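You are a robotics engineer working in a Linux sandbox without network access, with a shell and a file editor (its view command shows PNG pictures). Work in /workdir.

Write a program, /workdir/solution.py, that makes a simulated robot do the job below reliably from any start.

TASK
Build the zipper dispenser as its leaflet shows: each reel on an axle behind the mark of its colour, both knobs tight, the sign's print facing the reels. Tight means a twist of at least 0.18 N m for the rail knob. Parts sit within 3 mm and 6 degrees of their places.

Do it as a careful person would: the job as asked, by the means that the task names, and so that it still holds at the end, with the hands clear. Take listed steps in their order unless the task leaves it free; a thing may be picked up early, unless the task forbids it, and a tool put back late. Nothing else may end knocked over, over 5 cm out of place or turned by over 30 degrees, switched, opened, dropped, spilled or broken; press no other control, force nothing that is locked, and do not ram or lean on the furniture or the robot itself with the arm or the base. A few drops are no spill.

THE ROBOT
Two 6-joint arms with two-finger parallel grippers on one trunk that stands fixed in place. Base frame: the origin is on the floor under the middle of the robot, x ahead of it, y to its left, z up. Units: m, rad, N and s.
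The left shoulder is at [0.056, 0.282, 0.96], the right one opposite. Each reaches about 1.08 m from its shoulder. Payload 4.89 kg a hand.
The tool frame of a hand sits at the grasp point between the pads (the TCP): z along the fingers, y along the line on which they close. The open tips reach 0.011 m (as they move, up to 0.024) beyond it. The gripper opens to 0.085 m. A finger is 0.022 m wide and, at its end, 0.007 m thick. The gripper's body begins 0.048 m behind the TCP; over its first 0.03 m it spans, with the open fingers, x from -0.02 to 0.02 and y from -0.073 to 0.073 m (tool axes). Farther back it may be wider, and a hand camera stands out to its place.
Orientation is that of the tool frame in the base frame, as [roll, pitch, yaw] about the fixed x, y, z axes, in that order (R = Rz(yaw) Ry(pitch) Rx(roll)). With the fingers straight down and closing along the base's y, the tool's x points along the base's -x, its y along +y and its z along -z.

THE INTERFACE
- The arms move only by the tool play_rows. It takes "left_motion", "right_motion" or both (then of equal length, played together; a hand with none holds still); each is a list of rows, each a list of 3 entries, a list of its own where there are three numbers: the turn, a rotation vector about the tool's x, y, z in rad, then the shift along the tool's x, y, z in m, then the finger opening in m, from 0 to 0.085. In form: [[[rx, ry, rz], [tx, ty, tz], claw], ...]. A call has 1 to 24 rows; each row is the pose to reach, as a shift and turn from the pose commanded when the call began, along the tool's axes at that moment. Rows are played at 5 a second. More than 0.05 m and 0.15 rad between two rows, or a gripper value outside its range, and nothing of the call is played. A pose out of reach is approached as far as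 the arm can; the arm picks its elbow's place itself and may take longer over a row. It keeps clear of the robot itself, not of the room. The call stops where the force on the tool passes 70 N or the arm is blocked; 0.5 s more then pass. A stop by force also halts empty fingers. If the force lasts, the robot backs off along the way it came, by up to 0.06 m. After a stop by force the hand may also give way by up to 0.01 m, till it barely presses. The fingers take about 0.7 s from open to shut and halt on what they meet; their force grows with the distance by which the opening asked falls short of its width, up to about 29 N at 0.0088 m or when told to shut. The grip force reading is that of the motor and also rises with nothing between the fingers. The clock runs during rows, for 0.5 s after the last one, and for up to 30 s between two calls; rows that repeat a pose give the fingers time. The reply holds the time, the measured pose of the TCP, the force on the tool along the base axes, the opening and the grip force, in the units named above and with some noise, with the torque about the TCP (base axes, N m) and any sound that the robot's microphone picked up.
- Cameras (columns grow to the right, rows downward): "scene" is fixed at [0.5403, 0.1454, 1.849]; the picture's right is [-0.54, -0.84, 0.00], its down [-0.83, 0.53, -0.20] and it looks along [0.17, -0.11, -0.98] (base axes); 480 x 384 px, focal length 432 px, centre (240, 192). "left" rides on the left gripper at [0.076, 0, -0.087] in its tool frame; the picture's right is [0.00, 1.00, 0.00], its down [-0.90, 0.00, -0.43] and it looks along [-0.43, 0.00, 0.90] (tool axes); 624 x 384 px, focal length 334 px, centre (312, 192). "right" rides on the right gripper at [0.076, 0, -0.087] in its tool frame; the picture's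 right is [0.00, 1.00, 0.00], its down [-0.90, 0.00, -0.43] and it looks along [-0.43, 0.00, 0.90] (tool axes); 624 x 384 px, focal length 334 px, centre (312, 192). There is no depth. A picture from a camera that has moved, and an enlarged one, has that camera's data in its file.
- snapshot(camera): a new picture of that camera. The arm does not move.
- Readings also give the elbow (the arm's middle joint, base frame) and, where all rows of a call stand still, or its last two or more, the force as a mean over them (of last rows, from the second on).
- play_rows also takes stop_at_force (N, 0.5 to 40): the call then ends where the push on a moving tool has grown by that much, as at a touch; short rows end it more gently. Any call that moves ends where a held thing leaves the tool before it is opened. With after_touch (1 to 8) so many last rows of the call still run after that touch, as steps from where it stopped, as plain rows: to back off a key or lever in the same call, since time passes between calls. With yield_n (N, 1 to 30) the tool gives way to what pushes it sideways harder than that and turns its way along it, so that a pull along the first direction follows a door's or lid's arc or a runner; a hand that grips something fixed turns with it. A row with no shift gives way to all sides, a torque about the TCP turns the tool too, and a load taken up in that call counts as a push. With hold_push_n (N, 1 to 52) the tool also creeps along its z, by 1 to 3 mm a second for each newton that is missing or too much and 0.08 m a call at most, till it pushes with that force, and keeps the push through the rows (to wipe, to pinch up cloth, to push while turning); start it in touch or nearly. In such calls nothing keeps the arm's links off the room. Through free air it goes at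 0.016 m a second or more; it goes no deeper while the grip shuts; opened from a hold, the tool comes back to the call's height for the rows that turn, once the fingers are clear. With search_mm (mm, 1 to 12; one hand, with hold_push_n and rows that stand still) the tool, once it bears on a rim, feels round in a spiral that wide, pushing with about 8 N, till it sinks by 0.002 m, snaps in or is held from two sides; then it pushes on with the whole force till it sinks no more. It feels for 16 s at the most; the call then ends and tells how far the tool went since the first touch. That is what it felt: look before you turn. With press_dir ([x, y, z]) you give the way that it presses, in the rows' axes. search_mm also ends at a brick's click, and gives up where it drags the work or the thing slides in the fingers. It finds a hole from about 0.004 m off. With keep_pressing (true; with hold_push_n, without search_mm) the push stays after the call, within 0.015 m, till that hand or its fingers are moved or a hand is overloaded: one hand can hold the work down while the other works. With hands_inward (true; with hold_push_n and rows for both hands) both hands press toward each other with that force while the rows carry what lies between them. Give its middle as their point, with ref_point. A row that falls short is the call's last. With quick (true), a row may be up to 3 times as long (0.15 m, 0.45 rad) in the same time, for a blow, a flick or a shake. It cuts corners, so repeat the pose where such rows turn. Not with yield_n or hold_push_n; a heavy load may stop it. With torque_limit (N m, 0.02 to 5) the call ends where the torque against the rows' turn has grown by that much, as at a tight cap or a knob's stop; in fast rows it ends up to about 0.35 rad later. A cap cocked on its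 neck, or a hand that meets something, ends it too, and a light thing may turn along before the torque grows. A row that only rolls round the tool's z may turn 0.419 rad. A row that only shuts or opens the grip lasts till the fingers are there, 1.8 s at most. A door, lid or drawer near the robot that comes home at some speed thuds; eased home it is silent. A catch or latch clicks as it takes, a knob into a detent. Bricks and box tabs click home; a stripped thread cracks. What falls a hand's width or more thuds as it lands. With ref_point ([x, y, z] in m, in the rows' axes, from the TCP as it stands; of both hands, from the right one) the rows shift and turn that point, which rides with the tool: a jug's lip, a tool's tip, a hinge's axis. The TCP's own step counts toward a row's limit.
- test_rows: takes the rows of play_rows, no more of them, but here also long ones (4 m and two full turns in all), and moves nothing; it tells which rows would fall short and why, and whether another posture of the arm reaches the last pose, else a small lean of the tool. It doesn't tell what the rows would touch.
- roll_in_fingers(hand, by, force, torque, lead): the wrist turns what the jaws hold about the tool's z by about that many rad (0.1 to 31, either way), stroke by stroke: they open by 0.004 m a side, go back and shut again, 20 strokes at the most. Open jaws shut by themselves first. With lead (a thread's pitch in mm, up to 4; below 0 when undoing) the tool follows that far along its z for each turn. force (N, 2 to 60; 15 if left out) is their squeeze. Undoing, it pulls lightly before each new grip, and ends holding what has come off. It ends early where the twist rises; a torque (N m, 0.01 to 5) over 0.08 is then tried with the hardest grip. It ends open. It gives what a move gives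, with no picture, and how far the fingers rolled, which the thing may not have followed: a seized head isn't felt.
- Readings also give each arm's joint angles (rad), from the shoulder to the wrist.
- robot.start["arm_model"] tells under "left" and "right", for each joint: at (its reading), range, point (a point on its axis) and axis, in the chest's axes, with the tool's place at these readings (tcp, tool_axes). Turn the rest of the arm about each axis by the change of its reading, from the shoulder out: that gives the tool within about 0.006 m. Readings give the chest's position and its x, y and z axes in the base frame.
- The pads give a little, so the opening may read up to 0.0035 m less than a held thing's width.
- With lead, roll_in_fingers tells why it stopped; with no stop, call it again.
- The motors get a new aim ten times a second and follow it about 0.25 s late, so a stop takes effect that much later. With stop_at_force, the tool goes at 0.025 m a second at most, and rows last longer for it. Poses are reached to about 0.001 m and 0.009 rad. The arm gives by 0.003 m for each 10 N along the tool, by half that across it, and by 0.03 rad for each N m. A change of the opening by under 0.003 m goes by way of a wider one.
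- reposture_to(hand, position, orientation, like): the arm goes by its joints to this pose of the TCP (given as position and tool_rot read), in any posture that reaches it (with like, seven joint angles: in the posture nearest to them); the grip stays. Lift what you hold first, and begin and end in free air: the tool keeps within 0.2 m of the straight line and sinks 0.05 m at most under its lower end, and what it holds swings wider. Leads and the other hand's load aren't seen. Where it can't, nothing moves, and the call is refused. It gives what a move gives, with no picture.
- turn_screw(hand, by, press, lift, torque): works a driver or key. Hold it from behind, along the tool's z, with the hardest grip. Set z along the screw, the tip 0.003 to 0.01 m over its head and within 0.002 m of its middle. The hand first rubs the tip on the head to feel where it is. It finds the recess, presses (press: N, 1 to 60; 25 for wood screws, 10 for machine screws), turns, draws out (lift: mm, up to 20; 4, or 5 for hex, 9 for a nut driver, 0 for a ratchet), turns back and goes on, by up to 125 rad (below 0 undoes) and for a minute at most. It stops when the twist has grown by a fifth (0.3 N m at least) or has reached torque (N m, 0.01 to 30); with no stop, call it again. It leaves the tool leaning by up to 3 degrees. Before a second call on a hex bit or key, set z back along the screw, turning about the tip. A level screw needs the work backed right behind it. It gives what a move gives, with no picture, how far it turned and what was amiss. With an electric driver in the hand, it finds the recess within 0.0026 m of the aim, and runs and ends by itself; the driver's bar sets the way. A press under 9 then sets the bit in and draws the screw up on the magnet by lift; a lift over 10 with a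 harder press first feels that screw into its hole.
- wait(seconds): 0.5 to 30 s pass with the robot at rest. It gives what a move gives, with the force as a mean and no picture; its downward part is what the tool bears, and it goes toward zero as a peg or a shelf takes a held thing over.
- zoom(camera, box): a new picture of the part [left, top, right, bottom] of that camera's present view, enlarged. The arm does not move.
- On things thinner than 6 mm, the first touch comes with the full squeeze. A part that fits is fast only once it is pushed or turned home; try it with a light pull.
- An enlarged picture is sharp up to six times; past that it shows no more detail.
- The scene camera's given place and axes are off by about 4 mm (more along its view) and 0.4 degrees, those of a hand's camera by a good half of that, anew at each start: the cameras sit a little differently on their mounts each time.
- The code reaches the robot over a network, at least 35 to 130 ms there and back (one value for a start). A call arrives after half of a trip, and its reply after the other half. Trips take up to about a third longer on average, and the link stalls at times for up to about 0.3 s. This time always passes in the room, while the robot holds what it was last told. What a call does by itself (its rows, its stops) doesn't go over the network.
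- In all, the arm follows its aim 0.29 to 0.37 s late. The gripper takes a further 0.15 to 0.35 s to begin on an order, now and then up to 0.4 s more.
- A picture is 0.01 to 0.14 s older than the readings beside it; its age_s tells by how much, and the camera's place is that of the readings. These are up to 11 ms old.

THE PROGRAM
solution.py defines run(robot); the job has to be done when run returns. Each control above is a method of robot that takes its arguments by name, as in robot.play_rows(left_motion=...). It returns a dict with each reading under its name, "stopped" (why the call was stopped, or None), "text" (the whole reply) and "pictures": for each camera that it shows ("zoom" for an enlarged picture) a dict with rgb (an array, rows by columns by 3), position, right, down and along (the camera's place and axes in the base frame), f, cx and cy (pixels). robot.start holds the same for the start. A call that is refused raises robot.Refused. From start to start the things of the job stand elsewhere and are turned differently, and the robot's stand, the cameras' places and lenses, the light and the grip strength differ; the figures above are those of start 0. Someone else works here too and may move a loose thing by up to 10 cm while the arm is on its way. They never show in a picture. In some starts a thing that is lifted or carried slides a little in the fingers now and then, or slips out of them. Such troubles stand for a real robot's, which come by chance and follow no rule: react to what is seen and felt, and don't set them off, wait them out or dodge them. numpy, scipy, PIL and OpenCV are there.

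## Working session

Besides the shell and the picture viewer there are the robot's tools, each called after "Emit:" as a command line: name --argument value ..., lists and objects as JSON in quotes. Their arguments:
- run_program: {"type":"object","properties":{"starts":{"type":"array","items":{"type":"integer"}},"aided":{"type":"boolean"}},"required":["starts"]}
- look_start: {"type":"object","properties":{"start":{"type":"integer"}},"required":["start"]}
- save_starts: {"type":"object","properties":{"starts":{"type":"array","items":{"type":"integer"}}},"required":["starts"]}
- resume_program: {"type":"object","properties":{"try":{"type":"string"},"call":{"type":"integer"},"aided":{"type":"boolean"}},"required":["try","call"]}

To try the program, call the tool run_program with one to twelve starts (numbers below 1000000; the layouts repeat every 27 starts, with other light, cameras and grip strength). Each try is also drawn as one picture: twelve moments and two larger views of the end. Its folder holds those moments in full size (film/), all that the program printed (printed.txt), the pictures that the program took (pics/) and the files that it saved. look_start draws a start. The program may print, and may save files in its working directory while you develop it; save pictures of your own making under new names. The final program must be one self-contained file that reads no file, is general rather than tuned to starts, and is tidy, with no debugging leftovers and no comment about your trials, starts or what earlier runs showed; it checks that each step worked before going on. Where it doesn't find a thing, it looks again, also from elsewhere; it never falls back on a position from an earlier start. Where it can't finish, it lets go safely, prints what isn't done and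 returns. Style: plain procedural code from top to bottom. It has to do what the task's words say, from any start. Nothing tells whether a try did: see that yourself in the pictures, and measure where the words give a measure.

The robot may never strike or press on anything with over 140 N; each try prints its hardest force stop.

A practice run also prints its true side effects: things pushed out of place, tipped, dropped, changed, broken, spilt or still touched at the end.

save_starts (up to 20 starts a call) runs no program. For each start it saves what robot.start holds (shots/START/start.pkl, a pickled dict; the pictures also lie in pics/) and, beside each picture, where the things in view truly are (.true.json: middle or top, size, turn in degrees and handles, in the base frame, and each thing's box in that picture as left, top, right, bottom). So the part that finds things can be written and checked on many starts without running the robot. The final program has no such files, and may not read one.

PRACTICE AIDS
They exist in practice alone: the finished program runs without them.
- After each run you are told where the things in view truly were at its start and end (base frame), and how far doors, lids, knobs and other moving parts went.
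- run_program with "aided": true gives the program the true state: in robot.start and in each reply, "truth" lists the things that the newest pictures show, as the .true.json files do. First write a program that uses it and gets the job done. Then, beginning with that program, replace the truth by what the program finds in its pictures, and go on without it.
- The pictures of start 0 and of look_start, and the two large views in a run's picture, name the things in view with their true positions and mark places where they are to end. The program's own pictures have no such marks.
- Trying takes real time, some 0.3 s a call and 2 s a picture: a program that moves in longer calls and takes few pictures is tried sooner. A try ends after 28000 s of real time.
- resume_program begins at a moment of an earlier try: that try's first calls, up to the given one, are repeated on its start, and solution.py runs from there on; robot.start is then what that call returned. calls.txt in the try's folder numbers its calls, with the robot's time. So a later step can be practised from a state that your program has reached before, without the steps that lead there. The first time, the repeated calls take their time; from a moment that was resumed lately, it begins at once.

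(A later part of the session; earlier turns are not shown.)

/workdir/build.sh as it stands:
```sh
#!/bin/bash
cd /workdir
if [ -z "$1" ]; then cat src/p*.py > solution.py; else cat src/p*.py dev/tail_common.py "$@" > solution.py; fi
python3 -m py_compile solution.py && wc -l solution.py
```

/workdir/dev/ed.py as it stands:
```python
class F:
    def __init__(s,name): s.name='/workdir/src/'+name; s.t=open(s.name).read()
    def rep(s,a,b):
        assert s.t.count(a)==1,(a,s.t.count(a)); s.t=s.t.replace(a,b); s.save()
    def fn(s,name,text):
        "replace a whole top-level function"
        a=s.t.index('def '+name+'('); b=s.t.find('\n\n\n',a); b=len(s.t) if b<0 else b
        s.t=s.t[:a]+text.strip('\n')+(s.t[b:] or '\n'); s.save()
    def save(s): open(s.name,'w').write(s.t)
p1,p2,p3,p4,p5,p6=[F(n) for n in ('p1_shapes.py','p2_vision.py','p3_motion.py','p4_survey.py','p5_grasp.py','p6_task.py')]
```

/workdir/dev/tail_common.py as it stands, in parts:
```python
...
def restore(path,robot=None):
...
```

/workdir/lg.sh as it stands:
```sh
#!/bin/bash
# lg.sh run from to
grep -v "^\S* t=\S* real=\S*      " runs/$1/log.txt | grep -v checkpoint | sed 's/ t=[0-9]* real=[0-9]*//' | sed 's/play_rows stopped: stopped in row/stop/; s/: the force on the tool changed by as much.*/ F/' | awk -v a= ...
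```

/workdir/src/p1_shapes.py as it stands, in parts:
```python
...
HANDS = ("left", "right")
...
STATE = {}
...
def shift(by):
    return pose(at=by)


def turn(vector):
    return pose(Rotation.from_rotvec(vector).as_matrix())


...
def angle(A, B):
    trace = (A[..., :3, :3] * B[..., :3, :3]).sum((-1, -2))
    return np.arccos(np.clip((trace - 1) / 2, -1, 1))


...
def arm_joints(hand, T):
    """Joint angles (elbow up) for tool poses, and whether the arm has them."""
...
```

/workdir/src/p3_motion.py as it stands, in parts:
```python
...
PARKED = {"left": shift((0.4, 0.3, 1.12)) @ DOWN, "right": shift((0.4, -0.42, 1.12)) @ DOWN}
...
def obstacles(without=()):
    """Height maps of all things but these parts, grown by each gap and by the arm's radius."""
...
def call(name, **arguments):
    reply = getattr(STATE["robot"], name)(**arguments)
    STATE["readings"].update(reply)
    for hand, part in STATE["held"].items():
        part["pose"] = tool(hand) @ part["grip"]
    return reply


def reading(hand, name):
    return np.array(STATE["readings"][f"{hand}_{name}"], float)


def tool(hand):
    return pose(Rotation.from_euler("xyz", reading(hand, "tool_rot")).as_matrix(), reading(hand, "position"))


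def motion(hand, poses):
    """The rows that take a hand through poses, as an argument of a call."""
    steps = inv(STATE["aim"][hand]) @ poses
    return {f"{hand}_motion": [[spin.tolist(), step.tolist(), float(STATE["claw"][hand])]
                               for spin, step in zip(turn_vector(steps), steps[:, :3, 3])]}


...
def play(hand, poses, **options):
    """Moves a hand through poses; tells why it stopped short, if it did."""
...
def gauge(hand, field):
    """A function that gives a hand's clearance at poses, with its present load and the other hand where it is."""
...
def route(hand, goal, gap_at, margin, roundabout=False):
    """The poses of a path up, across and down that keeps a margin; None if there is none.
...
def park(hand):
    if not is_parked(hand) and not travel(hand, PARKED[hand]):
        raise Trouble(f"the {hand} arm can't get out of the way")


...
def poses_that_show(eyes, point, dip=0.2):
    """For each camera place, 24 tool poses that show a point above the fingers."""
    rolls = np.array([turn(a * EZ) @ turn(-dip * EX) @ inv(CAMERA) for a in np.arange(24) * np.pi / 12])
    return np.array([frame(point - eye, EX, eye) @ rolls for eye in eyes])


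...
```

Emit:
run_program --starts '[7,9,10,4,12,13,14]' --aided true

```text
start 7: the program ran to its end; ended at 2505 s after 1794 calls; force stops 0; side effects: none; picture: runs/022_start7/film.png
truly, at the start (base frame, m): slotted upright middle [0.953, -0.28, 0.781], turned 70.0 degrees; slotted upright middle [0.707, -0.446, 0.781], turned 94.0 degrees; slotted upright middle [0.957, -0.034, 0.754], turned -125.0 degrees; slotted upright middle [0.717, -0.232, 0.792], turned -90.0 degrees; slotted upright middle [0.862, -0.364, 0.788], turned 170.0 degrees; reel axle middle [0.653, 0.308, 0.767], turned 180.0 degrees; black zipper tape reel middle [0.744, 0.198, 0.791], turned 180.0 degrees; reel axle middle [0.653, 0.218, 0.767], turned 180.0 degrees; pink zipper tape reel middle [0.862, 0.318, 0.791], turned 180.0 degrees; reel axle middle [0.647, -0.242, 0.767], turned 180.0 degrees; teal zipper tape reel middle [0.744, 0.318, 0.791], turned 180.0 degrees; reel axle middle [0.647, -0.332, 0.767], turned 180.0 degrees; yellow zipper tape reel middle [0.862, 0.198, 0.791], turned 180.0 degrees; guide rail middle [0.657, -0.027, 0.756], turned -90.0 degrees; header sign middle [0.897, -0.297, 0.828], turned -90.0 degrees; rail knob middle [0.654, 0.153, 0.759], turned -90.0 degrees
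truly, at the end (base frame, m): slotted upright middle [0.809, -0.078, 0.796], turned 91.0 degrees; slotted upright middle [0.807, 0.034, 0.796], turned -89.0 degrees; slotted upright middle [0.811, -0.134, 0.796], turned 91.0 degrees; slotted upright middle [0.805, 0.09, 0.796], turned -89.0 degrees; slotted upright middle [0.808, -0.022, 0.796], turned -88.0 degrees; reel axle middle [0.76, 0.244, 0.774], turned -135.0 degrees; black zipper tape reel middle [0.76, 0.243, 0.772], turned -111.0 degrees; reel axle middle [0.653, 0.218, 0.767], turned 180.0 degrees; pink zipper tape reel middle [0.863, 0.318, 0.791], turned 180.0 degrees; reel axle middle [0.648, -0.242, 0.767], turned 180.0 degrees; teal zipper tape reel middle [0.745, 0.318, 0.791], turned 180.0 degrees; reel axle middle [0.646, -0.332, 0.767], turned 0.0 degrees; yellow zipper tape reel middle [0.863, 0.198, 0.791], turned 180.0 degrees; guide rail middle [0.732, -0.024, 0.778], turned -88.0 degrees; header sign middle [0.897, -0.297, 0.828], turned -90.0 degrees; rail knob middle [0.735, -0.152, 0.795], turned -114.0 degrees
Trying again: there is no way to the upright
Trying again: there is no way to the upright
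Looking the bench over again: the right arm stopped: stopped in row 2 (right hand): the force on the tool changed by as much as was asked; the commanded pose now lies on the row's line, as far along as the tool got
Trying again: there is no way for the axle
Looking the bench over again: the left arm stopped on its way: stopped in row 7 (left hand): the held thing left the tool; the commanded pose is now the measured one
Trying again: the axle isn't felt in the reel
Trying again: the axle isn't felt in the reel
Looking the bench over again: the axle isn't felt in the reel
Looking the bench over again: something is in the axle's way
Not done: reel 1, reel 2, reel 3, reel 4, sign

start 9: the program ran to its end; ended at 2299 s after 1496 calls; force stops 0; side effects: none; picture: runs/022_start9/film.png
truly, at the start (base frame, m): slotted upright middle [0.706, -0.363, 0.781], turned -105.0 degrees; slotted upright middle [0.802, -0.197, 0.792], turned -90.0 degrees; slotted upright middle [0.945, -0.201, 0.781], turned -9.0 degrees; slotted upright middle [0.861, -0.126, 0.787], turned 177.0 degrees; slotted upright middle [0.717, -0.197, 0.792], turned -90.0 degrees; reel axle middle [0.653, 0.408, 0.767], turned 180.0 degrees; black zipper tape reel middle [0.744, 0.298, 0.791], turned 180.0 degrees; reel axle middle [0.653, 0.318, 0.767], turned 180.0 degrees; pink zipper tape reel middle [0.863, 0.418, 0.791], turned 180.0 degrees; reel axle middle [0.647, -0.142, 0.767], turned 180.0 degrees; teal zipper tape reel middle [0.745, 0.418, 0.791], turned 180.0 degrees; reel axle middle [0.647, -0.232, 0.767], turned 180.0 degrees; yellow zipper tape reel middle [0.862, 0.298, 0.791], turned 180.0 degrees; guide rail middle [0.657, 0.073, 0.756], turned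 -90.0 degrees; header sign middle [0.897, -0.197, 0.828], turned -90.0 degrees; rail knob middle [0.654, 0.253, 0.759], turned -90.0 degrees
truly, at the end (base frame, m): slotted upright middle [0.812, 0.074, 0.796], turned -90.0 degrees; slotted upright middle [0.812, 0.13, 0.796], turned -90.0 degrees; slotted upright middle [0.812, -0.039, 0.796], turned 90.0 degrees; slotted upright middle [0.812, 0.017, 0.796], turned -91.0 degrees; slotted upright middle [0.812, 0.185, 0.796], turned -90.0 degrees; reel axle middle [0.812, 0.101, 0.821], turned -180.0 degrees; black zipper tape reel middle [0.812, 0.157, 0.82], turned -180.0 degrees; reel axle middle [0.812, 0.157, 0.821], turned -180.0 degrees; pink zipper tape reel middle [0.812, 0.101, 0.82], turned -180.0 degrees; reel axle middle [0.813, 0.046, 0.821], turned -180.0 degrees; teal zipper tape reel middle [0.813, 0.045, 0.82], turned -180.0 degrees; reel axle middle [0.812, -0.01, 0.821], turned 0.0 degrees; yellow zipper tape reel middle [0.812, -0.011, 0.82], turned 0.0 degrees; guide rail middle [0.737, 0.073, 0.778], turned -90.0 degrees; header sign middle [0.868, 0.074, 0.831], turned -90.0 degrees; rail knob middle [0.736, 0.202, 0.795], turned -109.0 degrees
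Trying again: there is no way to the upright
Trying again: there is no way to the upright
Looking the bench over again: there is no way to the upright
Trying again: there is no way to the upright
Trying again: there is no way to the knob
Trying again: there is no way to the axle
Trying again: there is no way for the axle
The dispenser is built.

start 10: the program ran to its end; ended at 676 s after 686 calls; force stops 0; side effects: none; picture: runs/022_start10/film.png
truly, at the start (base frame, m): slotted upright middle [0.802, -0.359, 0.781], turned 125.0 degrees; slotted upright middle [0.964, 0.059, 0.757], turned 172.0 degrees; slotted upright middle [0.69, -0.402, 0.752], turned -73.0 degrees; slotted upright middle [0.851, -0.271, 0.791], turned -100.0 degrees; slotted upright middle [0.952, -0.242, 0.781], turned -120.0 degrees; reel axle middle [0.653, 0.408, 0.767], turned 180.0 degrees; black zipper tape reel middle [0.744, 0.298, 0.791], turned 180.0 degrees; reel axle middle [0.653, 0.318, 0.767], turned 180.0 degrees; pink zipper tape reel middle [0.863, 0.418, 0.791], turned 180.0 degrees; reel axle middle [0.646, -0.142, 0.767], turned 0.0 degrees; teal zipper tape reel middle [0.745, 0.418, 0.791], turned 180.0 degrees; reel axle middle [0.646, -0.232, 0.767], turned 0.0 degrees; yellow zipper tape reel middle [0.862, 0.298, 0.791], turned 180.0 degrees; guide rail middle [0.657, 0.073, 0.756], turned -90.0 degrees; header sign middle [0.894, -0.197, 0.828], turned -90.0 degrees; rail knob middle [0.654, 0.253, 0.759], turned -90.0 degrees
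truly, at the end (base frame, m): slotted upright middle [0.814, 0.128, 0.796], turned 90.0 degrees; slotted upright middle [0.964, 0.059, 0.757], turned 173.0 degrees; slotted upright middle [0.63, -0.46, 0.752], turned -77.0 degrees; slotted upright middle [0.814, 0.184, 0.796], turned -90.0 degrees; slotted upright middle [0.952, -0.242, 0.781], turned -120.0 degrees; reel axle middle [0.653, 0.408, 0.767], turned 180.0 degrees; black zipper tape reel middle [0.744, 0.298, 0.791], turned 180.0 degrees; reel axle middle [0.653, 0.318, 0.767], turned 180.0 degrees; pink zipper tape reel middle [0.863, 0.418, 0.791], turned 180.0 degrees; reel axle middle [0.646, -0.142, 0.767], turned 0.0 degrees; teal zipper tape reel middle [0.745, 0.418, 0.791], turned 180.0 degrees; reel axle middle [0.646, -0.232, 0.767], turned 0.0 degrees; yellow zipper tape reel middle [0.862, 0.298, 0.791], turned 180.0 degrees; guide rail middle [0.657, 0.073, 0.756], turned -90.0 degrees; header sign middle [0.894, -0.197, 0.828], turned -90.0 degrees; rail knob middle [0.654, 0.253, 0.759], turned -90.0 degrees
Looking the bench over again: the right arm stopped on its way: stopped in row 18 (right hand): the held thing left the tool; the commanded pose is now the measured one
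Looking the bench over again: the fingers missed the upright
Looking the bench over again: the right arm can't get out of the way
Looking the bench over again: the right arm can't get out of the way
The hands aren't clear: the right arm can't get out of the way
Not done: upright 3, upright 4, upright 5, rail, knob 1, knob 2, reel 1, reel 2, reel 3, reel 4, sign

start 4: the program ran to its end; ended at 3161 s after 2360 calls; force stops 0; side effects: none; picture: runs/022_start4/film.png
truly, at the start (base frame, m): slotted upright middle [0.81, -0.45, 0.781], turned 10.0 degrees; slotted upright middle [0.719, -0.463, 0.781], turned 135.0 degrees; slotted upright middle [0.951, -0.143, 0.76], turned 28.0 degrees; slotted upright middle [0.945, -0.298, 0.781], turned -21.0 degrees; slotted upright middle [0.602, -0.141, 0.781], turned -179.0 degrees; reel axle middle [0.652, 0.308, 0.767], turned 180.0 degrees; black zipper tape reel middle [0.744, 0.198, 0.791], turned -180.0 degrees; reel axle middle [0.652, 0.218, 0.767], turned -180.0 degrees; pink zipper tape reel middle [0.862, 0.318, 0.791], turned -180.0 degrees; reel axle middle [0.647, -0.242, 0.767], turned -180.0 degrees; teal zipper tape reel middle [0.744, 0.318, 0.791], turned -180.0 degrees; reel axle middle [0.647, -0.332, 0.767], turned 180.0 degrees; yellow zipper tape reel middle [0.862, 0.198, 0.791], turned -180.0 degrees; guide rail middle [0.657, -0.027, 0.756], turned -90.0 degrees; header sign middle [0.894, -0.297, 0.828], turned -90.0 degrees; rail knob middle [0.654, 0.153, 0.759], turned -90.0 degrees
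truly, at the end (base frame, m): slotted upright middle [0.813, 0.03, 0.796], turned 90.0 degrees; slotted upright middle [0.813, -0.027, 0.796], turned -90.0 degrees; slotted upright middle [0.812, -0.138, 0.796], turned 90.0 degrees; slotted upright middle [0.813, -0.082, 0.796], turned -90.0 degrees; slotted upright middle [0.813, 0.085, 0.796], turned 90.0 degrees; reel axle middle [0.813, 0.057, 0.821], turned 180.0 degrees; black zipper tape reel middle [0.813, 0.057, 0.82], turned 0.0 degrees; reel axle middle [0.652, 0.219, 0.767], turned 180.0 degrees; pink zipper tape reel middle [0.813, 0.0, 0.82], turned -180.0 degrees; reel axle middle [0.814, 0.0, 0.821], turned 0.0 degrees; teal zipper tape reel middle [0.744, 0.318, 0.791], turned 180.0 degrees; reel axle middle [0.647, -0.332, 0.767], turned 1.0 degrees; yellow zipper tape reel middle [0.862, 0.198, 0.791], turned 180.0 degrees; guide rail middle [0.738, -0.027, 0.778], turned -90.0 degrees; header sign middle [0.897, -0.297, 0.828], turned -90.0 degrees; rail knob middle [0.736, -0.154, 0.795], turned -126.0 degrees
Trying again: the upright didn't come up
Looking the bench over again: the upright didn't come up
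Looking the bench over again: the right arm stopped on its way: stopped in row 10 (right hand): the held thing left the tool; the commanded pose is now the measured one
Trying again: there is no way to the upright
Trying again: there is no way to the axle
Trying again: there is no way to the axle
Trying again: there is no way for the axle
Looking the bench over again: there is no way for the axle
Trying again: there is no way to the axle
Trying again: there is no way for the axle
Looking the bench over again: the reel isn't where it was
Trying again: there is no way for the axle
Looking the bench over again: the left arm can't get out of the way
The hands aren't clear: the left arm can't get out of the way
Not done: reel 3, reel 4, sign

start 12: the program ran to its end; ended at 348 s after 444 calls; force stops 0; side effects: none; picture: runs/022_start12/film.png
truly, at the start (base frame, m): slotted upright middle [0.944, -0.128, 0.781], turned -167.0 degrees; slotted upright middle [0.958, -0.302, 0.781], turned 113.0 degrees; slotted upright middle [0.835, -0.447, 0.781], turned 132.0 degrees; slotted upright middle [0.717, -0.232, 0.792], turned -90.0 degrees; slotted upright middle [0.712, -0.465, 0.781], turned 75.0 degrees; reel axle middle [0.653, 0.308, 0.767], turned 180.0 degrees; black zipper tape reel middle [0.744, 0.198, 0.791], turned 180.0 degrees; reel axle middle [0.653, 0.218, 0.767], turned 180.0 degrees; pink zipper tape reel middle [0.862, 0.318, 0.791], turned 180.0 degrees; reel axle middle [0.647, -0.242, 0.767], turned 180.0 degrees; teal zipper tape reel middle [0.744, 0.318, 0.791], turned 180.0 degrees; reel axle middle [0.647, -0.332, 0.767], turned 180.0 degrees; yellow zipper tape reel middle [0.862, 0.198, 0.791], turned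 180.0 degrees; guide rail middle [0.6, -0.066, 0.747], turned 89.0 degrees; header sign middle [0.894, -0.297, 0.828], turned -90.0 degrees; rail knob middle [0.654, 0.153, 0.759], turned -90.0 degrees
truly, at the end (base frame, m): slotted upright middle [0.944, -0.128, 0.781], turned -167.0 degrees; slotted upright middle [0.958, -0.302, 0.781], turned 113.0 degrees; slotted upright middle [0.835, -0.447, 0.781], turned 132.0 degrees; slotted upright middle [0.717, -0.232, 0.792], turned -90.0 degrees; slotted upright middle [0.712, -0.465, 0.781], turned 75.0 degrees; reel axle middle [0.653, 0.308, 0.767], turned 180.0 degrees; black zipper tape reel middle [0.744, 0.198, 0.791], turned 180.0 degrees; reel axle middle [0.653, 0.218, 0.767], turned 180.0 degrees; pink zipper tape reel middle [0.862, 0.318, 0.791], turned 180.0 degrees; reel axle middle [0.647, -0.242, 0.767], turned 180.0 degrees; teal zipper tape reel middle [0.744, 0.318, 0.791], turned 180.0 degrees; reel axle middle [0.647, -0.332, 0.767], turned 180.0 degrees; yellow zipper tape reel middle [0.862, 0.198, 0.791], turned 180.0 degrees; guide rail middle [0.6, -0.066, 0.747], turned 89.0 degrees; header sign middle [0.894, -0.297, 0.828], turned -90.0 degrees; rail knob middle [0.654, 0.153, 0.759], turned -90.0 degrees
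Trying again: there is no way to the upright
Looking the bench over again: the right arm can't get out of the way
Looking the bench over again: the right arm can't get out of the way
Looking the bench over again: the right arm can't get out of the way
The hands aren't clear: the right arm can't get out of the way
Not done: upright 1, upright 2, upright 3, upright 4, upright 5, rail, knob 1, knob 2, reel 1, reel 2, reel 3, reel 4, sign

start 13: the program ran to its end; ended at 1151 s after 705 calls; force stops 0; side effects: none; picture: runs/022_start13/film.png
truly, at the start (base frame, m): slotted upright middle [0.76, -0.13, 0.792], turned -156.0 degrees; slotted upright middle [0.858, -0.215, 0.79], turned -5.0 degrees; slotted upright middle [0.777, -0.368, 0.781], turned 80.0 degrees; slotted upright middle [0.945, -0.264, 0.781], turned 53.0 degrees; slotted upright middle [0.599, -0.138, 0.781], turned 176.0 degrees; reel axle middle [0.653, 0.408, 0.767], turned 180.0 degrees; black zipper tape reel middle [0.744, 0.298, 0.791], turned 180.0 degrees; reel axle middle [0.653, 0.318, 0.767], turned 180.0 degrees; pink zipper tape reel middle [0.863, 0.418, 0.791], turned 180.0 degrees; reel axle middle [0.647, -0.142, 0.767], turned 0.0 degrees; teal zipper tape reel middle [0.745, 0.418, 0.791], turned 180.0 degrees; reel axle middle [0.647, -0.232, 0.767], turned 0.0 degrees; yellow zipper tape reel middle [0.862, 0.298, 0.791], turned 180.0 degrees; guide rail middle [0.625, 0.07, 0.756], turned -90.0 degrees; header sign middle [0.894, -0.197, 0.828], turned -90.0 degrees; rail knob middle [0.634, 0.258, 0.759], turned 51.0 degrees
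truly, at the end (base frame, m): slotted upright middle [0.814, 0.129, 0.796], turned 89.0 degrees; slotted upright middle [0.813, 0.073, 0.796], turned 89.0 degrees; slotted upright middle [0.813, 0.017, 0.796], turned 90.0 degrees; slotted upright middle [0.812, -0.039, 0.796], turned 90.0 degrees; slotted upright middle [0.814, 0.185, 0.796], turned 90.0 degrees; reel axle middle [0.653, 0.408, 0.767], turned 180.0 degrees; black zipper tape reel middle [0.745, 0.298, 0.791], turned 180.0 degrees; reel axle middle [0.653, 0.318, 0.767], turned 180.0 degrees; pink zipper tape reel middle [0.863, 0.418, 0.791], turned 180.0 degrees; reel axle middle [0.647, -0.142, 0.767], turned 0.0 degrees; teal zipper tape reel middle [0.745, 0.418, 0.791], turned 180.0 degrees; reel axle middle [0.646, -0.232, 0.767], turned 0.0 degrees; yellow zipper tape reel middle [0.863, 0.298, 0.791], turned 180.0 degrees; guide rail middle [0.738, 0.074, 0.778], turned -90.0 degrees; header sign middle [0.897, -0.197, 0.828], turned -90.0 degrees; rail knob middle [0.738, 0.201, 0.795], turned 19.0 degrees
Trying again: there is no way to the rail
Looking the bench over again: the left arm can't get out of the way
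Looking the bench over again: the left arm can't get out of the way
Looking the bench over again: the left arm can't get out of the way
The hands aren't clear: the left arm can't get out of the way
Not done: reel 1, reel 2, reel 3, reel 4, sign

start 14: the program ran to its end; ended at 448 s after 513 calls; force stops 0; side effects: none; picture: runs/022_start14/film.png
truly, at the start (base frame, m): slotted upright middle [0.941, -0.08, 0.781], turned 154.0 degrees; slotted upright middle [0.804, -0.401, 0.781], turned -27.0 degrees; slotted upright middle [0.721, -0.39, 0.781], turned 74.0 degrees; slotted upright middle [0.941, -0.261, 0.781], turned 95.0 degrees; slotted upright middle [0.609, -0.255, 0.781], turned 7.0 degrees; reel axle middle [0.653, 0.358, 0.767], turned 180.0 degrees; black zipper tape reel middle [0.744, 0.248, 0.791], turned 180.0 degrees; reel axle middle [0.653, 0.268, 0.767], turned 180.0 degrees; pink zipper tape reel middle [0.862, 0.368, 0.791], turned 180.0 degrees; reel axle middle [0.647, -0.192, 0.767], turned 180.0 degrees; teal zipper tape reel middle [0.744, 0.368, 0.791], turned 180.0 degrees; reel axle middle [0.647, -0.282, 0.767], turned 180.0 degrees; yellow zipper tape reel middle [0.862, 0.248, 0.791], turned 180.0 degrees; guide rail middle [0.616, 0.005, 0.752], turned 87.0 degrees; header sign middle [0.894, -0.247, 0.828], turned -90.0 degrees; rail knob middle [0.654, 0.203, 0.759], turned -90.0 degrees
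truly, at the end (base frame, m): slotted upright middle [0.941, -0.08, 0.781], turned 154.0 degrees; slotted upright middle [0.814, 0.079, 0.796], turned 90.0 degrees; slotted upright middle [0.814, 0.023, 0.796], turned 90.0 degrees; slotted upright middle [0.941, -0.261, 0.781], turned 95.0 degrees; slotted upright middle [0.814, 0.134, 0.796], turned -90.0 degrees; reel axle middle [0.653, 0.358, 0.767], turned 180.0 degrees; black zipper tape reel middle [0.744, 0.248, 0.791], turned 180.0 degrees; reel axle middle [0.653, 0.268, 0.767], turned 180.0 degrees; pink zipper tape reel middle [0.863, 0.368, 0.791], turned 180.0 degrees; reel axle middle [0.647, -0.192, 0.767], turned 180.0 degrees; teal zipper tape reel middle [0.745, 0.368, 0.791], turned 180.0 degrees; reel axle middle [0.647, -0.282, 0.767], turned 180.0 degrees; yellow zipper tape reel middle [0.862, 0.248, 0.791], turned 180.0 degrees; guide rail middle [0.616, 0.005, 0.752], turned 87.0 degrees; header sign middle [0.895, -0.247, 0.828], turned -90.0 degrees; rail knob middle [0.654, 0.203, 0.759], turned -90.0 degrees
Looking the bench over again: the right arm can't get out of the way
Looking the bench over again: the right arm can't get out of the way
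Looking the bench over again: the right arm can't get out of the way
The hands aren't clear: the right arm can't get out of the way
Not done: upright 4, upright 5, rail, knob 1, knob 2, reel 1, reel 2, reel 3, reel 4, sign
```

```bash
cd /workdir; ./lg.sh 022_start12 0 9999 200 | grep -v "refit\|push left" | head -30; awk '{print $NF}' runs/022_start12/calls.txt | uniq -c | tail -32 | tr '\n' ';'; ls runs/022_start12/ck*; ./lg.sh 022_start14 0 9999 200 | grep -B8 -A3 TROUBLE | head -30
```

```text
[13]   wander left 2 margin 10 cpu 0.0
[15]   wander left 2 margin 4 cpu 0.0
[18]   wander left 2 margin 10 cpu 0.0
[20]   wander left 2 margin 4 cpu 0.0
[23]   wander left 2 margin 10 cpu 0.0
[25]   wander left 2 margin 4 cpu 0.0
[28]   wander left 2 margin 10 cpu 0.0
[30]   wander left 2 margin 4 cpu 0.0
[33]   wander left 2 margin 10 cpu 0.0
[35]   wander left 2 margin 4 cpu 0.0
[38]   wander left 2 margin 10 cpu 0.0
[40]   wander left 2 margin 4 cpu 0.0
[43]   wander left 2 margin 10 cpu 0.0
[45]   wander left 2 margin 4 cpu 0.0
[48]   wander left 2 margin 10 cpu 0.0
[50]   wander left 2 margin 4 cpu 0.0
[53]   wander left 2 margin 10 cpu 0.0
[55]   wander left 2 margin 4 cpu 0.0
[58]   wander left 2 margin 10 cpu 0.0
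[60]   wander left 2 margin 4 cpu 0.0
[63]   wander left 2 margin 10 cpu 0.0
[65]   wander left 2 margin 4 cpu 0.0
[68]   wander left 2 margin 10 cpu 0.0
[70]   wander left 2 margin 4 cpu 0.0
[85]   wander right 2 margin 10 cpu 0.0
[87]   wander right 2 margin 4 cpu 0.0
[90]   wander right 2 margin 10 cpu 0.0
[92]   wander right 2 margin 4 cpu 0.0
[95]   wander right 2 margin 10 cpu 0.0
[97]   wander right 2 margin 4 cpu 0.0
      1 snapshot;      1 test_rows;      1 play_rows;      1 test_rows;      1 play_rows;      1 zoom;      1 test_rows;      2 play_rows;      1 zoom;      1 test_rows;      1 play_rows;      1 zoom;      1 play_rows;      6 test_rows;      2 play_rows;      1 test_rows;      1 play_rows;      1 zoom;      1 test_rows;      2 play_rows;      1 zoom;      1 test_rows;      1 play_rows;      1 zoom;      1 test_rows;      1 play_rows;      1 zoom;      1 test_rows;      1 play_rows;      1 zoom;      1 play_rows;     25 test_rows;runs/022_start12/ck_144_clear_hands.pkl
runs/022_start12/ck_383_upright.pkl
runs/022_start12/ck_399_clear_hands.pkl
runs/022_start12/ck_412_upright.pkl
runs/022_start12/ck_424_clear_hands.pkl
runs/022_start12/ck_429_clear_hands.pkl
runs/022_start12/ck_434_clear_hands.pkl
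runs/022_start12/ck_439_clear_hands.pkl
[479]  refit follow base sup 0.82 moved [-0.1 -0.5 -0. ] [ 0. -0. -0.]
[479]  refit is_seated upright sup 0.83 moved [-0.2 -0.4 -0.2] [-0.9  0.   0. ] l 0.83 [0.2 1.1 0.6] r 0.89 [ 0.1 -0.2  0.2]
[479] ===== fit_upright ((11, -56, 0),)
[487] inspect True upright [941.1 -80.1 776.9] tilt 0.2 yaw 64.2 sup 0.78 cpu 0.9
[487]   plan_move cost 0.63 cpu 0
[487] plan right cost 0.63 w 50  z pick [ 45.4 -21.8 -86.4] z place [ -0.   50.  -86.6] tcp in part [ 0.   3.7 52.4] to [813.8 -33.5 771.5] skew 0
[490]   wander right 2 margin 10 cpu 0.0
[492]   wander right 2 margin 4 cpu 0.0
[493] TROUBLE there is no way to the upright
[493] ===== clear_hands ()
[495]   wander right 2 margin 10 cpu 0.0
[497]   wander right 2 margin 4 cpu 0.0
[498] TROUBLE the right arm can't get out of the way
[498] ===== clear_hands ()
[500]   wander right 2 margin 10 cpu 0.0
[502]   wander right 2 margin 4 cpu 0.0
[503] TROUBLE the right arm can't get out of the way
[503] ===== clear_hands ()
[505]   wander right 2 margin 10 cpu 0.0
[507]   wander right 2 margin 4 cpu 0.0
[508] TROUBLE the right arm can't get out of the way
[508] ===== clear_hands ()
[510]   wander right 2 margin 10 cpu 0.0
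[512]   wander right 2 margin 4 cpu 0.0
[513] TROUBLE the right arm can't get out of the way
[513] END 3
```

```bash
cd /workdir && cat > /tmp/run.py <<'EOF'
def run(robot):
    restore('/workdir/runs/022_start12/ck_424_clear_hands.pkl',robot)
    np.set_printoptions(precision=3)
    def probe(hand,poses):
        some = np.array(poses)[np.linspace(len(poses) - 1, 0, min(len(poses), 24)).astype(int)[::-1]]
        r=call("test_rows", **motion(hand, some))
        print(len(poses),r['text'][:700],[k for k in r.keys()][:12])
        print(arm_joints(hand,some)[0][[0,1,2,len(some)//2,-1]], reading(hand,'joint angles'))
        r=call("test_rows", **motion(hand, np.array(poses[:22])))
        print(r['text'][:500])
        return False
    globals()['is_in_reach']=probe
    route('right',PARKED['right'],gauge('right',obstacles()),0.01)
    route('right',shift((0,0,0.02))@tool('right'),gauge('right',obstacles()),0.01)
EOF
./build.sh dev/tail_log.py /tmp/run.py
```

```text
2553 solution.py
```

Emit:
resume_program --try "022_start12" --call 424 --aided true

```text
start 12: the program crashed; ended at 345 s after 3 calls; force stops 0; side effects: none; picture: runs/023_start12/film.png
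truly, at the start (base frame, m): slotted upright middle [0.944, -0.128, 0.781], turned -167.0 degrees; slotted upright middle [0.958, -0.302, 0.781], turned 113.0 degrees; slotted upright middle [0.835, -0.447, 0.781], turned 132.0 degrees; slotted upright middle [0.717, -0.232, 0.792], turned -90.0 degrees; slotted upright middle [0.712, -0.465, 0.781], turned 75.0 degrees; reel axle middle [0.653, 0.308, 0.767], turned 180.0 degrees; black zipper tape reel middle [0.744, 0.198, 0.791], turned 180.0 degrees; reel axle middle [0.653, 0.218, 0.767], turned 180.0 degrees; pink zipper tape reel middle [0.862, 0.318, 0.791], turned 180.0 degrees; reel axle middle [0.647, -0.242, 0.767], turned 180.0 degrees; teal zipper tape reel middle [0.744, 0.318, 0.791], turned 180.0 degrees; reel axle middle [0.647, -0.332, 0.767], turned 180.0 degrees; yellow zipper tape reel middle [0.862, 0.198, 0.791], turned 180.0 degrees; guide rail middle [0.6, -0.066, 0.747], turned 89.0 degrees; header sign middle [0.894, -0.297, 0.828], turned -90.0 degrees; rail knob middle [0.654, 0.153, 0.759], turned -90.0 degrees
truly, at the end (base frame, m): slotted upright middle [0.944, -0.128, 0.781], turned -167.0 degrees; slotted upright middle [0.958, -0.302, 0.781], turned 113.0 degrees; slotted upright middle [0.835, -0.447, 0.781], turned 132.0 degrees; slotted upright middle [0.717, -0.232, 0.792], turned -90.0 degrees; slotted upright middle [0.712, -0.465, 0.781], turned 75.0 degrees; reel axle middle [0.653, 0.308, 0.767], turned 180.0 degrees; black zipper tape reel middle [0.744, 0.198, 0.791], turned 180.0 degrees; reel axle middle [0.653, 0.218, 0.767], turned 180.0 degrees; pink zipper tape reel middle [0.862, 0.318, 0.791], turned 180.0 degrees; reel axle middle [0.647, -0.242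, 0.767], turned 180.0 degrees; teal zipper tape reel middle [0.744, 0.318, 0.791], turned 180.0 degrees; reel axle middle [0.647, -0.332, 0.767], turned 180.0 degrees; yellow zipper tape reel middle [0.862, 0.198, 0.791], turned 180.0 degrees; guide rail middle [0.6, -0.066, 0.747], turned 89.0 degrees; header sign middle [0.894, -0.297, 0.828], turned -90.0 degrees; rail knob middle [0.654, 0.153, 0.759], turned -90.0 degrees
30 right hand would fall short: row 22 (row 22: joint 6 at its end (1 is at the shoulder); short by 0.014 m and 3.334 rad; another posture of the arm reaches the last pose) ['stopped', 'text', 'right hand would fall short', 'truth', 'pictures']
[[ 0.479  1.038  0.888  2.123  2.389 -2.896]
 [ 0.474  1.015  0.882  2.004  2.381 -2.77 ]
 [ 0.464  0.988  0.869  1.845  2.357 -2.6  ]
 [ 0.109  0.392  1.366  1.394  1.7   -1.302]
 [-0.405 -0.435  1.964  1.528  1.571 -0.405]] [ 0.482  1.049  0.     0.89   2.185  2.389 -2.962]
every row is in reach
2 every row is in reach ['stopped', 'text', 'every row is in reach', 'truth', 'pictures']
Traceback (most recent call last):
  File "solution.py", line 2553, in run
    route('right',shift((0,0,0.02))@tool('right'),gauge('right',obstacles()),0.01)
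    ~~~~~^^^^^^^^^^^^^^^^^^^^^^^^^^^^^^^^^^^^^^^^^^^^^^^^^^^^^^^^^^^^^^^^^^^^^^^^^
  File "solution.py", line 1235, in route
    return poses if is_in_reach(hand, poses) else None
                    ~~~~~~~~~~~^^^^^^^^^^^^^
  File "solution.py", line 2547, in probe
    print(arm_joints(hand,some)[0][[0,1,2,len(some)//2,-1]], reading(hand,'joint angles'))
          ~~~~~~~~~~~~~~~~~~~~~~~~^^^^^^^^^^^^^^^^^^^^^^^^^
IndexError: index 2 is out of bounds for axis 0 with size 2
```

```bash
cd /workdir && cat > /tmp/e.py <<'EOF'
exec(open('/workdir/dev/ed.py').read())
p3.fn('is_in_reach','''
def is_in_reach(hand, poses):
    """Whether the robot itself finds that it can follow a path, as far as that stays within half a turn."""
    poses = np.array(poses)[np.maximum.accumulate(angle(np.array(poses), STATE["aim"][hand])) < 2.9]
    some = poses[np.linspace(len(poses) - 1, 0, min(len(poses), 24)).astype(int)[::-1]]
    return "fall short" not in call("test_rows", **motion(hand, some))["text"]
''')
EOF
python3 /tmp/e.py; cat > /tmp/run.py <<'EOF'
def run(robot):
    restore('/workdir/runs/022_start12/ck_424_clear_hands.pkl',robot)
    np.set_printoptions(precision=2)
    rng=np.random.default_rng(1);field=obstacles();n=[0,0]
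    def probe(hand,poses):
        poses = np.array(poses)[np.maximum.accumulate(angle(np.array(poses), STATE["aim"][hand])) < 2.9]
        some = poses[np.linspace(len(poses) - 1, 0, min(len(poses), 24)).astype(int)[::-1]]
        r=call("test_rows", **motion(hand, some))['text'];n[0]+=1
        if 'fall short' in r:
            import re
            k=int(re.search(r'row\w* (\d+)',r).group(1));n[1]+=1
            print(hand,len(poses),r[23:150],arm_joints(hand,some[k-1])[0],some[k-1][:3,3])
            return False
        return True
    globals()['is_in_reach']=probe
    park('right')
    for hand in HANDS:
      for rep in range(6):
        k=0
        while k<14:
            mid=np.array([rng.uniform(0.6,0.98),rng.uniform(-0.5,0.2) if hand=='right' else rng.uniform(-0.2,0.45),0.8])
            t=rng.uniform(0,1.2);a=rng.uniform(0,6.28)
            eye=mid+0.24*np.array([np.sin(t)*np.cos(a),np.sin(t)*np.sin(a),np.cos(t)])
            T=poses_that_show([eye],mid)[0,rng.integers(24)]
            g=gauge(hand,field)
            if g(T)>=0.015:
                k+=1;p=route(hand,T,g,0.01) or route(hand,T,g,0.01,True)
                if p: last=p
        s=play(hand,last)
        if s: print('STOP',s)
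      park(hand)
    print(n)
EOF
./build.sh dev/tail_log.py /tmp/run.py
```

```text
2572 solution.py
```

Emit:
resume_program --try "022_start12" --call 424 --aided true

```text
start 12: the program ran to its end; ended at 457 s after 193 calls; force stops 0; side effects: none; picture: runs/024_start12/film.png
truly, at the start (base frame, m): slotted upright middle [0.944, -0.128, 0.781], turned -167.0 degrees; slotted upright middle [0.958, -0.302, 0.781], turned 113.0 degrees; slotted upright middle [0.835, -0.447, 0.781], turned 132.0 degrees; slotted upright middle [0.717, -0.232, 0.792], turned -90.0 degrees; slotted upright middle [0.712, -0.465, 0.781], turned 75.0 degrees; reel axle middle [0.653, 0.308, 0.767], turned 180.0 degrees; black zipper tape reel middle [0.744, 0.198, 0.791], turned 180.0 degrees; reel axle middle [0.653, 0.218, 0.767], turned 180.0 degrees; pink zipper tape reel middle [0.862, 0.318, 0.791], turned 180.0 degrees; reel axle middle [0.647, -0.242, 0.767], turned 180.0 degrees; teal zipper tape reel middle [0.744, 0.318, 0.791], turned 180.0 degrees; reel axle middle [0.647, -0.332, 0.767], turned 180.0 degrees; yellow zipper tape reel middle [0.862, 0.198, 0.791], turned 180.0 degrees; guide rail middle [0.6, -0.066, 0.747], turned 89.0 degrees; header sign middle [0.894, -0.297, 0.828], turned -90.0 degrees; rail knob middle [0.654, 0.153, 0.759], turned -90.0 degrees
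truly, at the end (base frame, m): slotted upright middle [0.944, -0.128, 0.781], turned -167.0 degrees; slotted upright middle [0.958, -0.302, 0.781], turned 113.0 degrees; slotted upright middle [0.835, -0.447, 0.781], turned 132.0 degrees; slotted upright middle [0.717, -0.232, 0.792], turned -90.0 degrees; slotted upright middle [0.712, -0.465, 0.781], turned 75.0 degrees; reel axle middle [0.653, 0.308, 0.767], turned 180.0 degrees; black zipper tape reel middle [0.744, 0.198, 0.791], turned 180.0 degrees; reel axle middle [0.653, 0.218, 0.767], turned 180.0 degrees; pink zipper tape reel middle [0.862, 0.318, 0.791], turned 180.0 degrees; reel axle middle [0.647, -0.242, 0.767], turned 180.0 degrees; teal zipper tape reel middle [0.744, 0.318, 0.791], turned 180.0 degrees; reel axle middle [0.647, -0.332, 0.767], turned 180.0 degrees; yellow zipper tape reel middle [0.862, 0.198, 0.791], turned 180.0 degrees; guide rail middle [0.6, -0.066, 0.747], turned 89.0 degrees; header sign middle [0.894, -0.297, 0.828], turned -90.0 degrees; rail knob middle [0.654, 0.153, 0.759], turned -90.0 degrees
[171, 0]
```

```bash
cd /workdir && ./lg.sh 022_start7 900 9999 175 | grep -v "refit follow\|wander\|plan_move" | grep -n "" | sed -n '1,400p' | grep -B14 -A3 "TROUBLE" | cut -d: -f2- | cut -d- -f1- | sed 's/^[0-9]*-//' | head -130
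```

```text
[1069]     stop 10 (right hand) F
[1069]   push left 8.7 [-0.4 -0.2  0.1] [-30.   0.   0.]
[1070]     stop 3 (right hand): it sank and bears again, or is held from two sides; the commanded pose is now t
[1073]     roll_in_fingers stopped: the twist at the wrist rose to the torque asked for
[1075]   let go right
[1077]  refit is_seated knob sup 0.70 moved [-0.4 -0.1 -0.8] [ 0. -0.  0.] l 0.72 [ 1.6 -1.7 -0.5] r 0.86 [ 0.1 -0.8 -0.1]
[1077] ===== fit_reel ((-42, 84, 0),)
[1085] inspect True reel [744.4 198.5 790.8] tilt 90.0 yaw 0.0 sup 0.70 cpu 2.1
[1091] inspect True axle [652.6 308.7 767.3] tilt 90.1 yaw -0.0 sup 0.74 cpu 0.7
[1091] plan left cost 0.51 w 12  z pick [ -0.   17.6 -98.4] z place [ -0.  -17.3 -98.5] tcp in part [ -0.  -18.8  32.3] to [744.4 198.5 790.8] skew 0
[1095]  refit take_hold axle sup 0.81 moved [-0.4  0.5 -0.1] [0. 0. 0.]
[1098]  picked, width 11.799999999999999 force [-1.1  0.7 -0.1]
[1100]  fingers check_grip axle SLIPPED n 49 sup 0.70 w 11.8 moved [-1.2 -0.7  1.1] [-0.1  3.   0.4] off square 3.1 cpu 0
[1108]  fingers check_grip axle  n 132 sup 0.82 w 11.8 moved [-0.9 -0.6  0.1] [-0.   0.3  0.1] off square 0.5 cpu 0
[1126] TROUBLE there is no way for the axle
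[1126] ===== clear_hands ()
[1141] TROUBLE there is no way for the axle
[1142]     stop 10 (left hand) F
[1144]   let go left
[1153] inspect True axle [651.9 309.2 765.8] tilt 89.9 yaw -179.6 sup 0.68 cpu 2.4
-
[1183]  fingers check_grip axle SLIPPED n 54 sup 0.67 w 11.8 moved [-5.6  0.  17.2] [  0.1 -21.   -0.5] off square 20.8 cpu 1
[1189]  fingers check_grip axle  n 136 sup 0.77 w 11.8 moved [-0.  -0.2  0.3] [ 0.   0.4 -0.1] off square 0.6 cpu 0
[1198]  fingers take_aim axle  n 88 sup 0.70 w 11.8 moved [-0.5 -0.1  0. ] [ 0.   0.2 -0. ] off square 0.4 l 0.54 [-0.   0.1  0. ] r 0.94 [ 0.1 -0.6  0. ] cpu 1
[1202]   push left 1.0 [0.4 0.3 0.1] [-10.  20. -30.]
[1204]   let go left
[1214] inspect True reel [743.9 198.3 791. ] tilt 90.3 yaw 0.0 sup 0.72 cpu 1.0
[1214]   axle_in -0.00015346359696294387
[1219]   pinch 45.0 49.2
[1220]   pinch 62.30692719392589 62.5
[1221] plan left cost 0.43 w 26  z pick [  -0.     0.5 -100. ] z place [   0.    0. -100.] tcp in part [47.5 -0.   0. ] to [806.3  61.6 820.8] skew 0
[1225]  refit take_hold reel sup 0.88 moved [ 0.2  0.3 -0. ] [-0.1 -0.  -0. ]
[1228]  picked, width 25.7 force [ 0.4 -0.1  0.4]
[1230]  fingers check_grip reel  n 112 sup 0.84 w 25.7 moved [-0.   0.3 -0.5] [ 0.3 -0.  -0.1] off square 0.4 cpu 0
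[1232]     stop 7 (left hand): the held thing left the tool; the commanded pose is now the measured one
[1232] TROUBLE the left arm stopped on its way: stopped in row 7 (left hand): the held thing left the tool; the commanded pose is now the measured one
[1232] ===== clear_hands ()
[1232] TROUBLE the reel isn't in the fingers
[1234]   let go left
[1236] ===== clear_hands ()
[1469] survey 72 cpu 137
[1469] ===== fit_reel ((-42, 84, 0),)
[1475] inspect True reel [757.4 241.1 773.2] tilt 14.7 yaw 0.1 sup 0.83 cpu 0.9
[1475]   axle_in 0.001818903506933589
[1479]     stop 11 (left hand) F
[1480]   pinch 65.63780701386717 66.0
[1481] TROUBLE the axle isn't felt in the reel
[1481] ===== clear_hands ()
[1489] inspect True reel [758.  242.1 772.8] tilt 14.4 yaw 0.1 sup 0.82 cpu 0.9
[1489] ===== fit_reel ((-42, 84, 0),)
[1496] inspect True reel [758.1 241.9 772.3] tilt 14.8 yaw -0.0 sup 0.85 cpu 0.9
[1496]   axle_in 0.002388598755249105
[1500]     stop 11 (left hand) F
[1501]   pinch 66.77719751049821 66.69999999999999
[1502] TROUBLE the axle isn't felt in the reel
[1502] ===== clear_hands ()
[1510] inspect True reel [759.1 243.2 772.9] tilt 14.1 yaw 0.1 sup 0.83 cpu 0.8
[1510] ===== fit_reel ((-42, 84, 0),)
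[1517] inspect True reel [759.3 243.1 772.5] tilt 14.2 yaw 0.0 sup 0.87 cpu 0.8
[1517]   axle_in 0.0022115718162397657
[1521]     stop 12 (left hand) F
[1522]   pinch 66.42314363247954 66.69999999999999
[1523] TROUBLE the axle isn't felt in the reel
[1523] ===== clear_hands ()
[1745] survey 71 cpu 123
[1745] ===== fit_reel ((-42, 84, 0),)
[1751] inspect True reel [759.2 243.4 772.8] tilt 13.9 yaw -0.1 sup 0.82 cpu 0.9
[1751]   axle_in None
[1759] inspect True axle [ 648.2 -331.6  765.8] tilt 90.1 yaw -0.1 sup 0.86 cpu 0.9
[1759] plan right cost 1.63 w 12  z pick [  0.4  34.3 -93.9] z place [ 47.4  70.7 -52.5] tcp in part [  0.  -17.9  35.5] to [759.2 243.4 772.8] skew 0
[1763]  refit take_hold axle sup 0.82 moved [-0.5 -0.1  0.1] [-0.  0.  0.]
[1766]  picked, width 11.700000000000001 force [-0.7  0.2 -0.1]
[1768]  fingers check_grip axle  n 52 sup 0.79 w 11.7 moved [ 0.4  0.2 -0.5] [-0.1 -0.   0.2] off square 0.2 cpu 0
[1772]  fingers check_grip axle  n 50 sup 0.78 w 11.7 moved [ 0.2 -0.2  0.6] [-0.1  0.   0.1] off square 0.2 cpu 0
[1774]     stop 6 (right hand) F
[1775] TROUBLE something is in the axle's way
[1775] ===== clear_hands ()
[1778]  fingers check_grip axle SLIPPED n 48 sup 0.71 w 11.7 moved [-2.  -0.6  2.2] [-0.1  1.3  0.2] off square 1.3 cpu 0
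[1786]  fingers check_grip axle SLIPPED n 134 sup 0.72 w 11.7 moved [-0.5 -0.7  0.5] [-0.1 -4.1  0.2] off square 4.1 cpu 0
[1786] TROUBLE the left arm can't get out of the way
[1787]     stop 12 (right hand) F
[1789]   let go right
[1794] ===== clear_hands ()
```

```bash
cd /workdir && for r in runs/020_start* runs/022_start*; do echo "$r: picks $(grep -c 'picked,' $r/log.txt) slid $(grep SLIPPED $r/log.txt | awk -F'moved ' '{split($2,a,/[][]/); n=split(a[2],b," "); d=sqrt(b[1]^2+b[2]^2+b[3]^2); if (d>3.5) c++} END {print c+0}') | $(awk '/picked,/{n++} /plan (left|right)/{w=$0; sub(/.* w /,"",w); w=w+0} /stopped:.*left the tool|TROUBLE.*in the fingers/{ if ($0 !~ /TROUBLE the (left|right)/) printf "pick#%d(w%d) ", n, w}' $r/log.txt)"; done; ./lg.sh 022_start10 0 9999 175 | grep -v "refit follow\|wander\|plan_move" | grep -B9 -A3 "TROUBLE" | head -60
```

```text
runs/020_start1: picks 18 slid 4 | 
runs/020_start10: picks 8 slid 4 | 
runs/020_start11: picks 18 slid 0 | 
runs/020_start3: picks 19 slid 1 | 
runs/020_start7: picks 4 slid 4 | pick#2(w50) pick#2(w50) pick#2(w50) 
runs/020_start8: picks 19 slid 0 | 
runs/020_start9: picks 7 slid 1 | 
runs/022_start10: picks 3 slid 0 | pick#2(w50) pick#2(w50) 
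runs/022_start12: picks 0 slid 0 | 
runs/022_start13: picks 8 slid 0 | 
runs/022_start14: picks 3 slid 0 | 
runs/022_start4: picks 21 slid 3 | pick#4(w50) pick#4(w50) pick#7(w50) pick#8(w50) pick#8(w50) 
runs/022_start7: picks 14 slid 4 | pick#13(w26) pick#13(w26) 
runs/022_start9: picks 18 slid 2 | 
[370]   let go right
[371]  refit is_seated upright sup 0.79 moved [-0.3  0.2 -0. ] [-0.  -0.4 -0.1] r 0.93 [-0.5  0.4  0.6]
[371] ===== fit_upright ((11, 56, 0),)
[377] inspect True upright [ 801.8 -359.6  777.7] tilt 0.4 yaw 35.2 sup 0.80 cpu 0.8
[377] plan right cost 0.60 w 50  z pick [ 29.  -41.3 -86.3] z place [ -0.   50.  -86.6] tcp in part [-0.  -3.7 52.4] to [813.6 128.6 771.3] skew 0
[381]  refit take_hold upright sup 0.87 moved [ 0.1 -0.2  0.5] [-0.1 -0.1  0.1]
[384]  picked, width 49.6 force [0.  0.2 0.5]
[386]  fingers check_grip upright  n 113 sup 0.74 w 49.6 moved [-0.1  0.6 -0.4] [0. 1. 0.] off square 1.1 cpu 0
[388]     stop 18 (right hand): the held thing left the tool; the commanded pose is now the measured one
[388] TROUBLE the right arm stopped on its way: stopped in row 18 (right hand): the held thing left the tool; the commanded pose is now the measured one
[388] ===== clear_hands ()
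[388] TROUBLE the upright isn't in the fingers
[390]   let go right
[392] ===== clear_hands ()
[610] survey 64 cpu 138
--
[638]   push left 1.0 [0.3 1.8 2.3] [  80. -110.   30.]
[639]   push left 0.7 [-2.9  0.7 11.1] [ 50. -40.  20.]
[641]   let go right
[643]  refit is_seated upright sup 0.76 moved [-0.1 -0.  -0.2] [-0.3 -0.3 -1.1] l 0.84 [-0.7 -0.5  0.1] r 0.84 [-0.2  0.7  0.5]
[643] ===== fit_upright ((11, 0, 0),)
[651] inspect True upright [ 688.6 -399.1  751.1] tilt 89.9 yaw 17.9 sup 0.79 cpu 0.9
[651] plan right cost 2.13 w 50  z pick [-14.8  47.7 -86.7] z place [  0.1  86.6 -50. ] tcp in part [ -0.  -18.6  56.7] to [813.5  72.6 771.3] skew 0
[655]  refit take_hold upright sup 0.79 moved [ 0.5 -0.7  0.8] [-0.1  0.   0. ]
[660]   let go right
[660] TROUBLE the fingers missed the upright
[660] ===== clear_hands ()
[671] inspect False upright [ 689.1 -399.8  752. ] tilt 89.9 yaw -162.1 sup 0.79 cpu 5.9
[671] ===== clear_hands ()
[676] TROUBLE the right arm can't get out of the way
[676] ===== clear_hands ()
[681] TROUBLE the right arm can't get out of the way
[681] ===== clear_hands ()
[686] TROUBLE the right arm can't get out of the way
[686] END 2
```

```bash
cd /workdir && ./lg.sh 022_start4 0 9999 175 | grep -v "refit follow\|wander\|plan_move" | grep -B6 -A1 "TROUBLE.*\(come up\|left the tool\|isn't where\)" | head -60
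```

```text
[505] plan right cost 1.07 w 50  z pick [   0.2   -0.2 -100. ] z place [  -0.1   -0.  -100. ] tcp in part [-0.  -0.  63.4] to [813.7 -83.1 770.5] skew 0
[509]  refit take_hold upright sup 0.69 moved [ 0.3  0.3 -0.2] [-0.  0.  0.]
[512]  picked, width 49.9 force [ 0.3  0.7 -0.1]
[513]     stop 9 (right hand): the held thing left the tool; the commanded pose is now the measured one
[514]     stop 2 (right hand): the held thing left the tool; the commanded pose is now the measured one
[516]   let go right
[516] TROUBLE the upright didn't come up
[516] ===== clear_hands ()
--
[590] plan right cost 1.93 w 50  z pick [  0.7  64.  -76.8] z place [ -0.   76.6 -64.3] tcp in part [  0.  -16.4  47.8] to [ 813.7 -139.1  770.5] skew 0
[594]  refit take_hold upright sup 0.87 moved [0.1 0.4 0.1] [0.3 0.1 0. ]
[597]  picked, width 50.0 force [ 0.4  0.7 -0.3]
[598]     stop 9 (right hand): the held thing left the tool; the commanded pose is now the measured one
[599]     stop 4 (right hand) F
[601]   let go right
[601] TROUBLE the upright didn't come up
[601] ===== clear_hands ()
--
[852] inspect True upright [ 770.3 -532.   750.6] tilt 90.0 yaw -1.3 sup 0.78 cpu 0.9
[852] plan right cost 1.95 w 50  z pick [  1.9  64.2 -76.6] z place [ -0.1  76.6 -64.3] tcp in part [ -0.  -16.4  29.8] to [ 813.8 -139.   770.4] skew 0
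[856]  refit take_hold upright sup 0.76 moved [0.2 1.9 0.2] [-0.4  0.2  0. ]
[859]  picked, width 50.1 force [ 0.5 -0.1  0.5]
[861]  fingers check_grip upright  n 129 sup 0.75 w 50.1 moved [ 0.4 -0.3 -0.5] [-0.1 -0.3 -0. ] off square 0.4 cpu 0
[863]     stop 10 (right hand): the held thing left the tool; the commanded pose is now the measured one
[863] TROUBLE the right arm stopped on its way: stopped in row 10 (right hand): the held thing left the tool; the commanded pose is now the measured one
[863] ===== clear_hands ()
--
[2007] inspect True axle [ 647.  -332.7  766.4] tilt 90.0 yaw 1.4 sup 0.74 cpu 0.9
[2007] plan right cost 1.07 w 12  z pick [ -0.2  17.3 -98.5] z place [ 49.2  17.4 -85.3] tcp in part [  0.  -18.8  32.3] to [743.8 317.5 790.4] skew 0
[2011]  refit take_hold axle sup 0.86 moved [-0.1  0.2 -0.4] [-0.2 -0.  -0. ]
[2014]  picked, width 12.1 force [-2.8  0.1  0.5]
[2016]  fingers check_grip axle  n 27 sup 0.62 w 12.1 moved [-0.4  0.3 -0.4] [-0.  -0.2 -0.1] off square 0.4 cpu 0
[2020]  fingers check_grip axle  n 28 sup 0.68 w 12.1 moved [-0.5  0.2 -0.4] [-0.  -0.  -0.1] off square 0.4 cpu 0
[2023] TROUBLE the reel isn't where it was
[2023] ===== clear_hands ()
```

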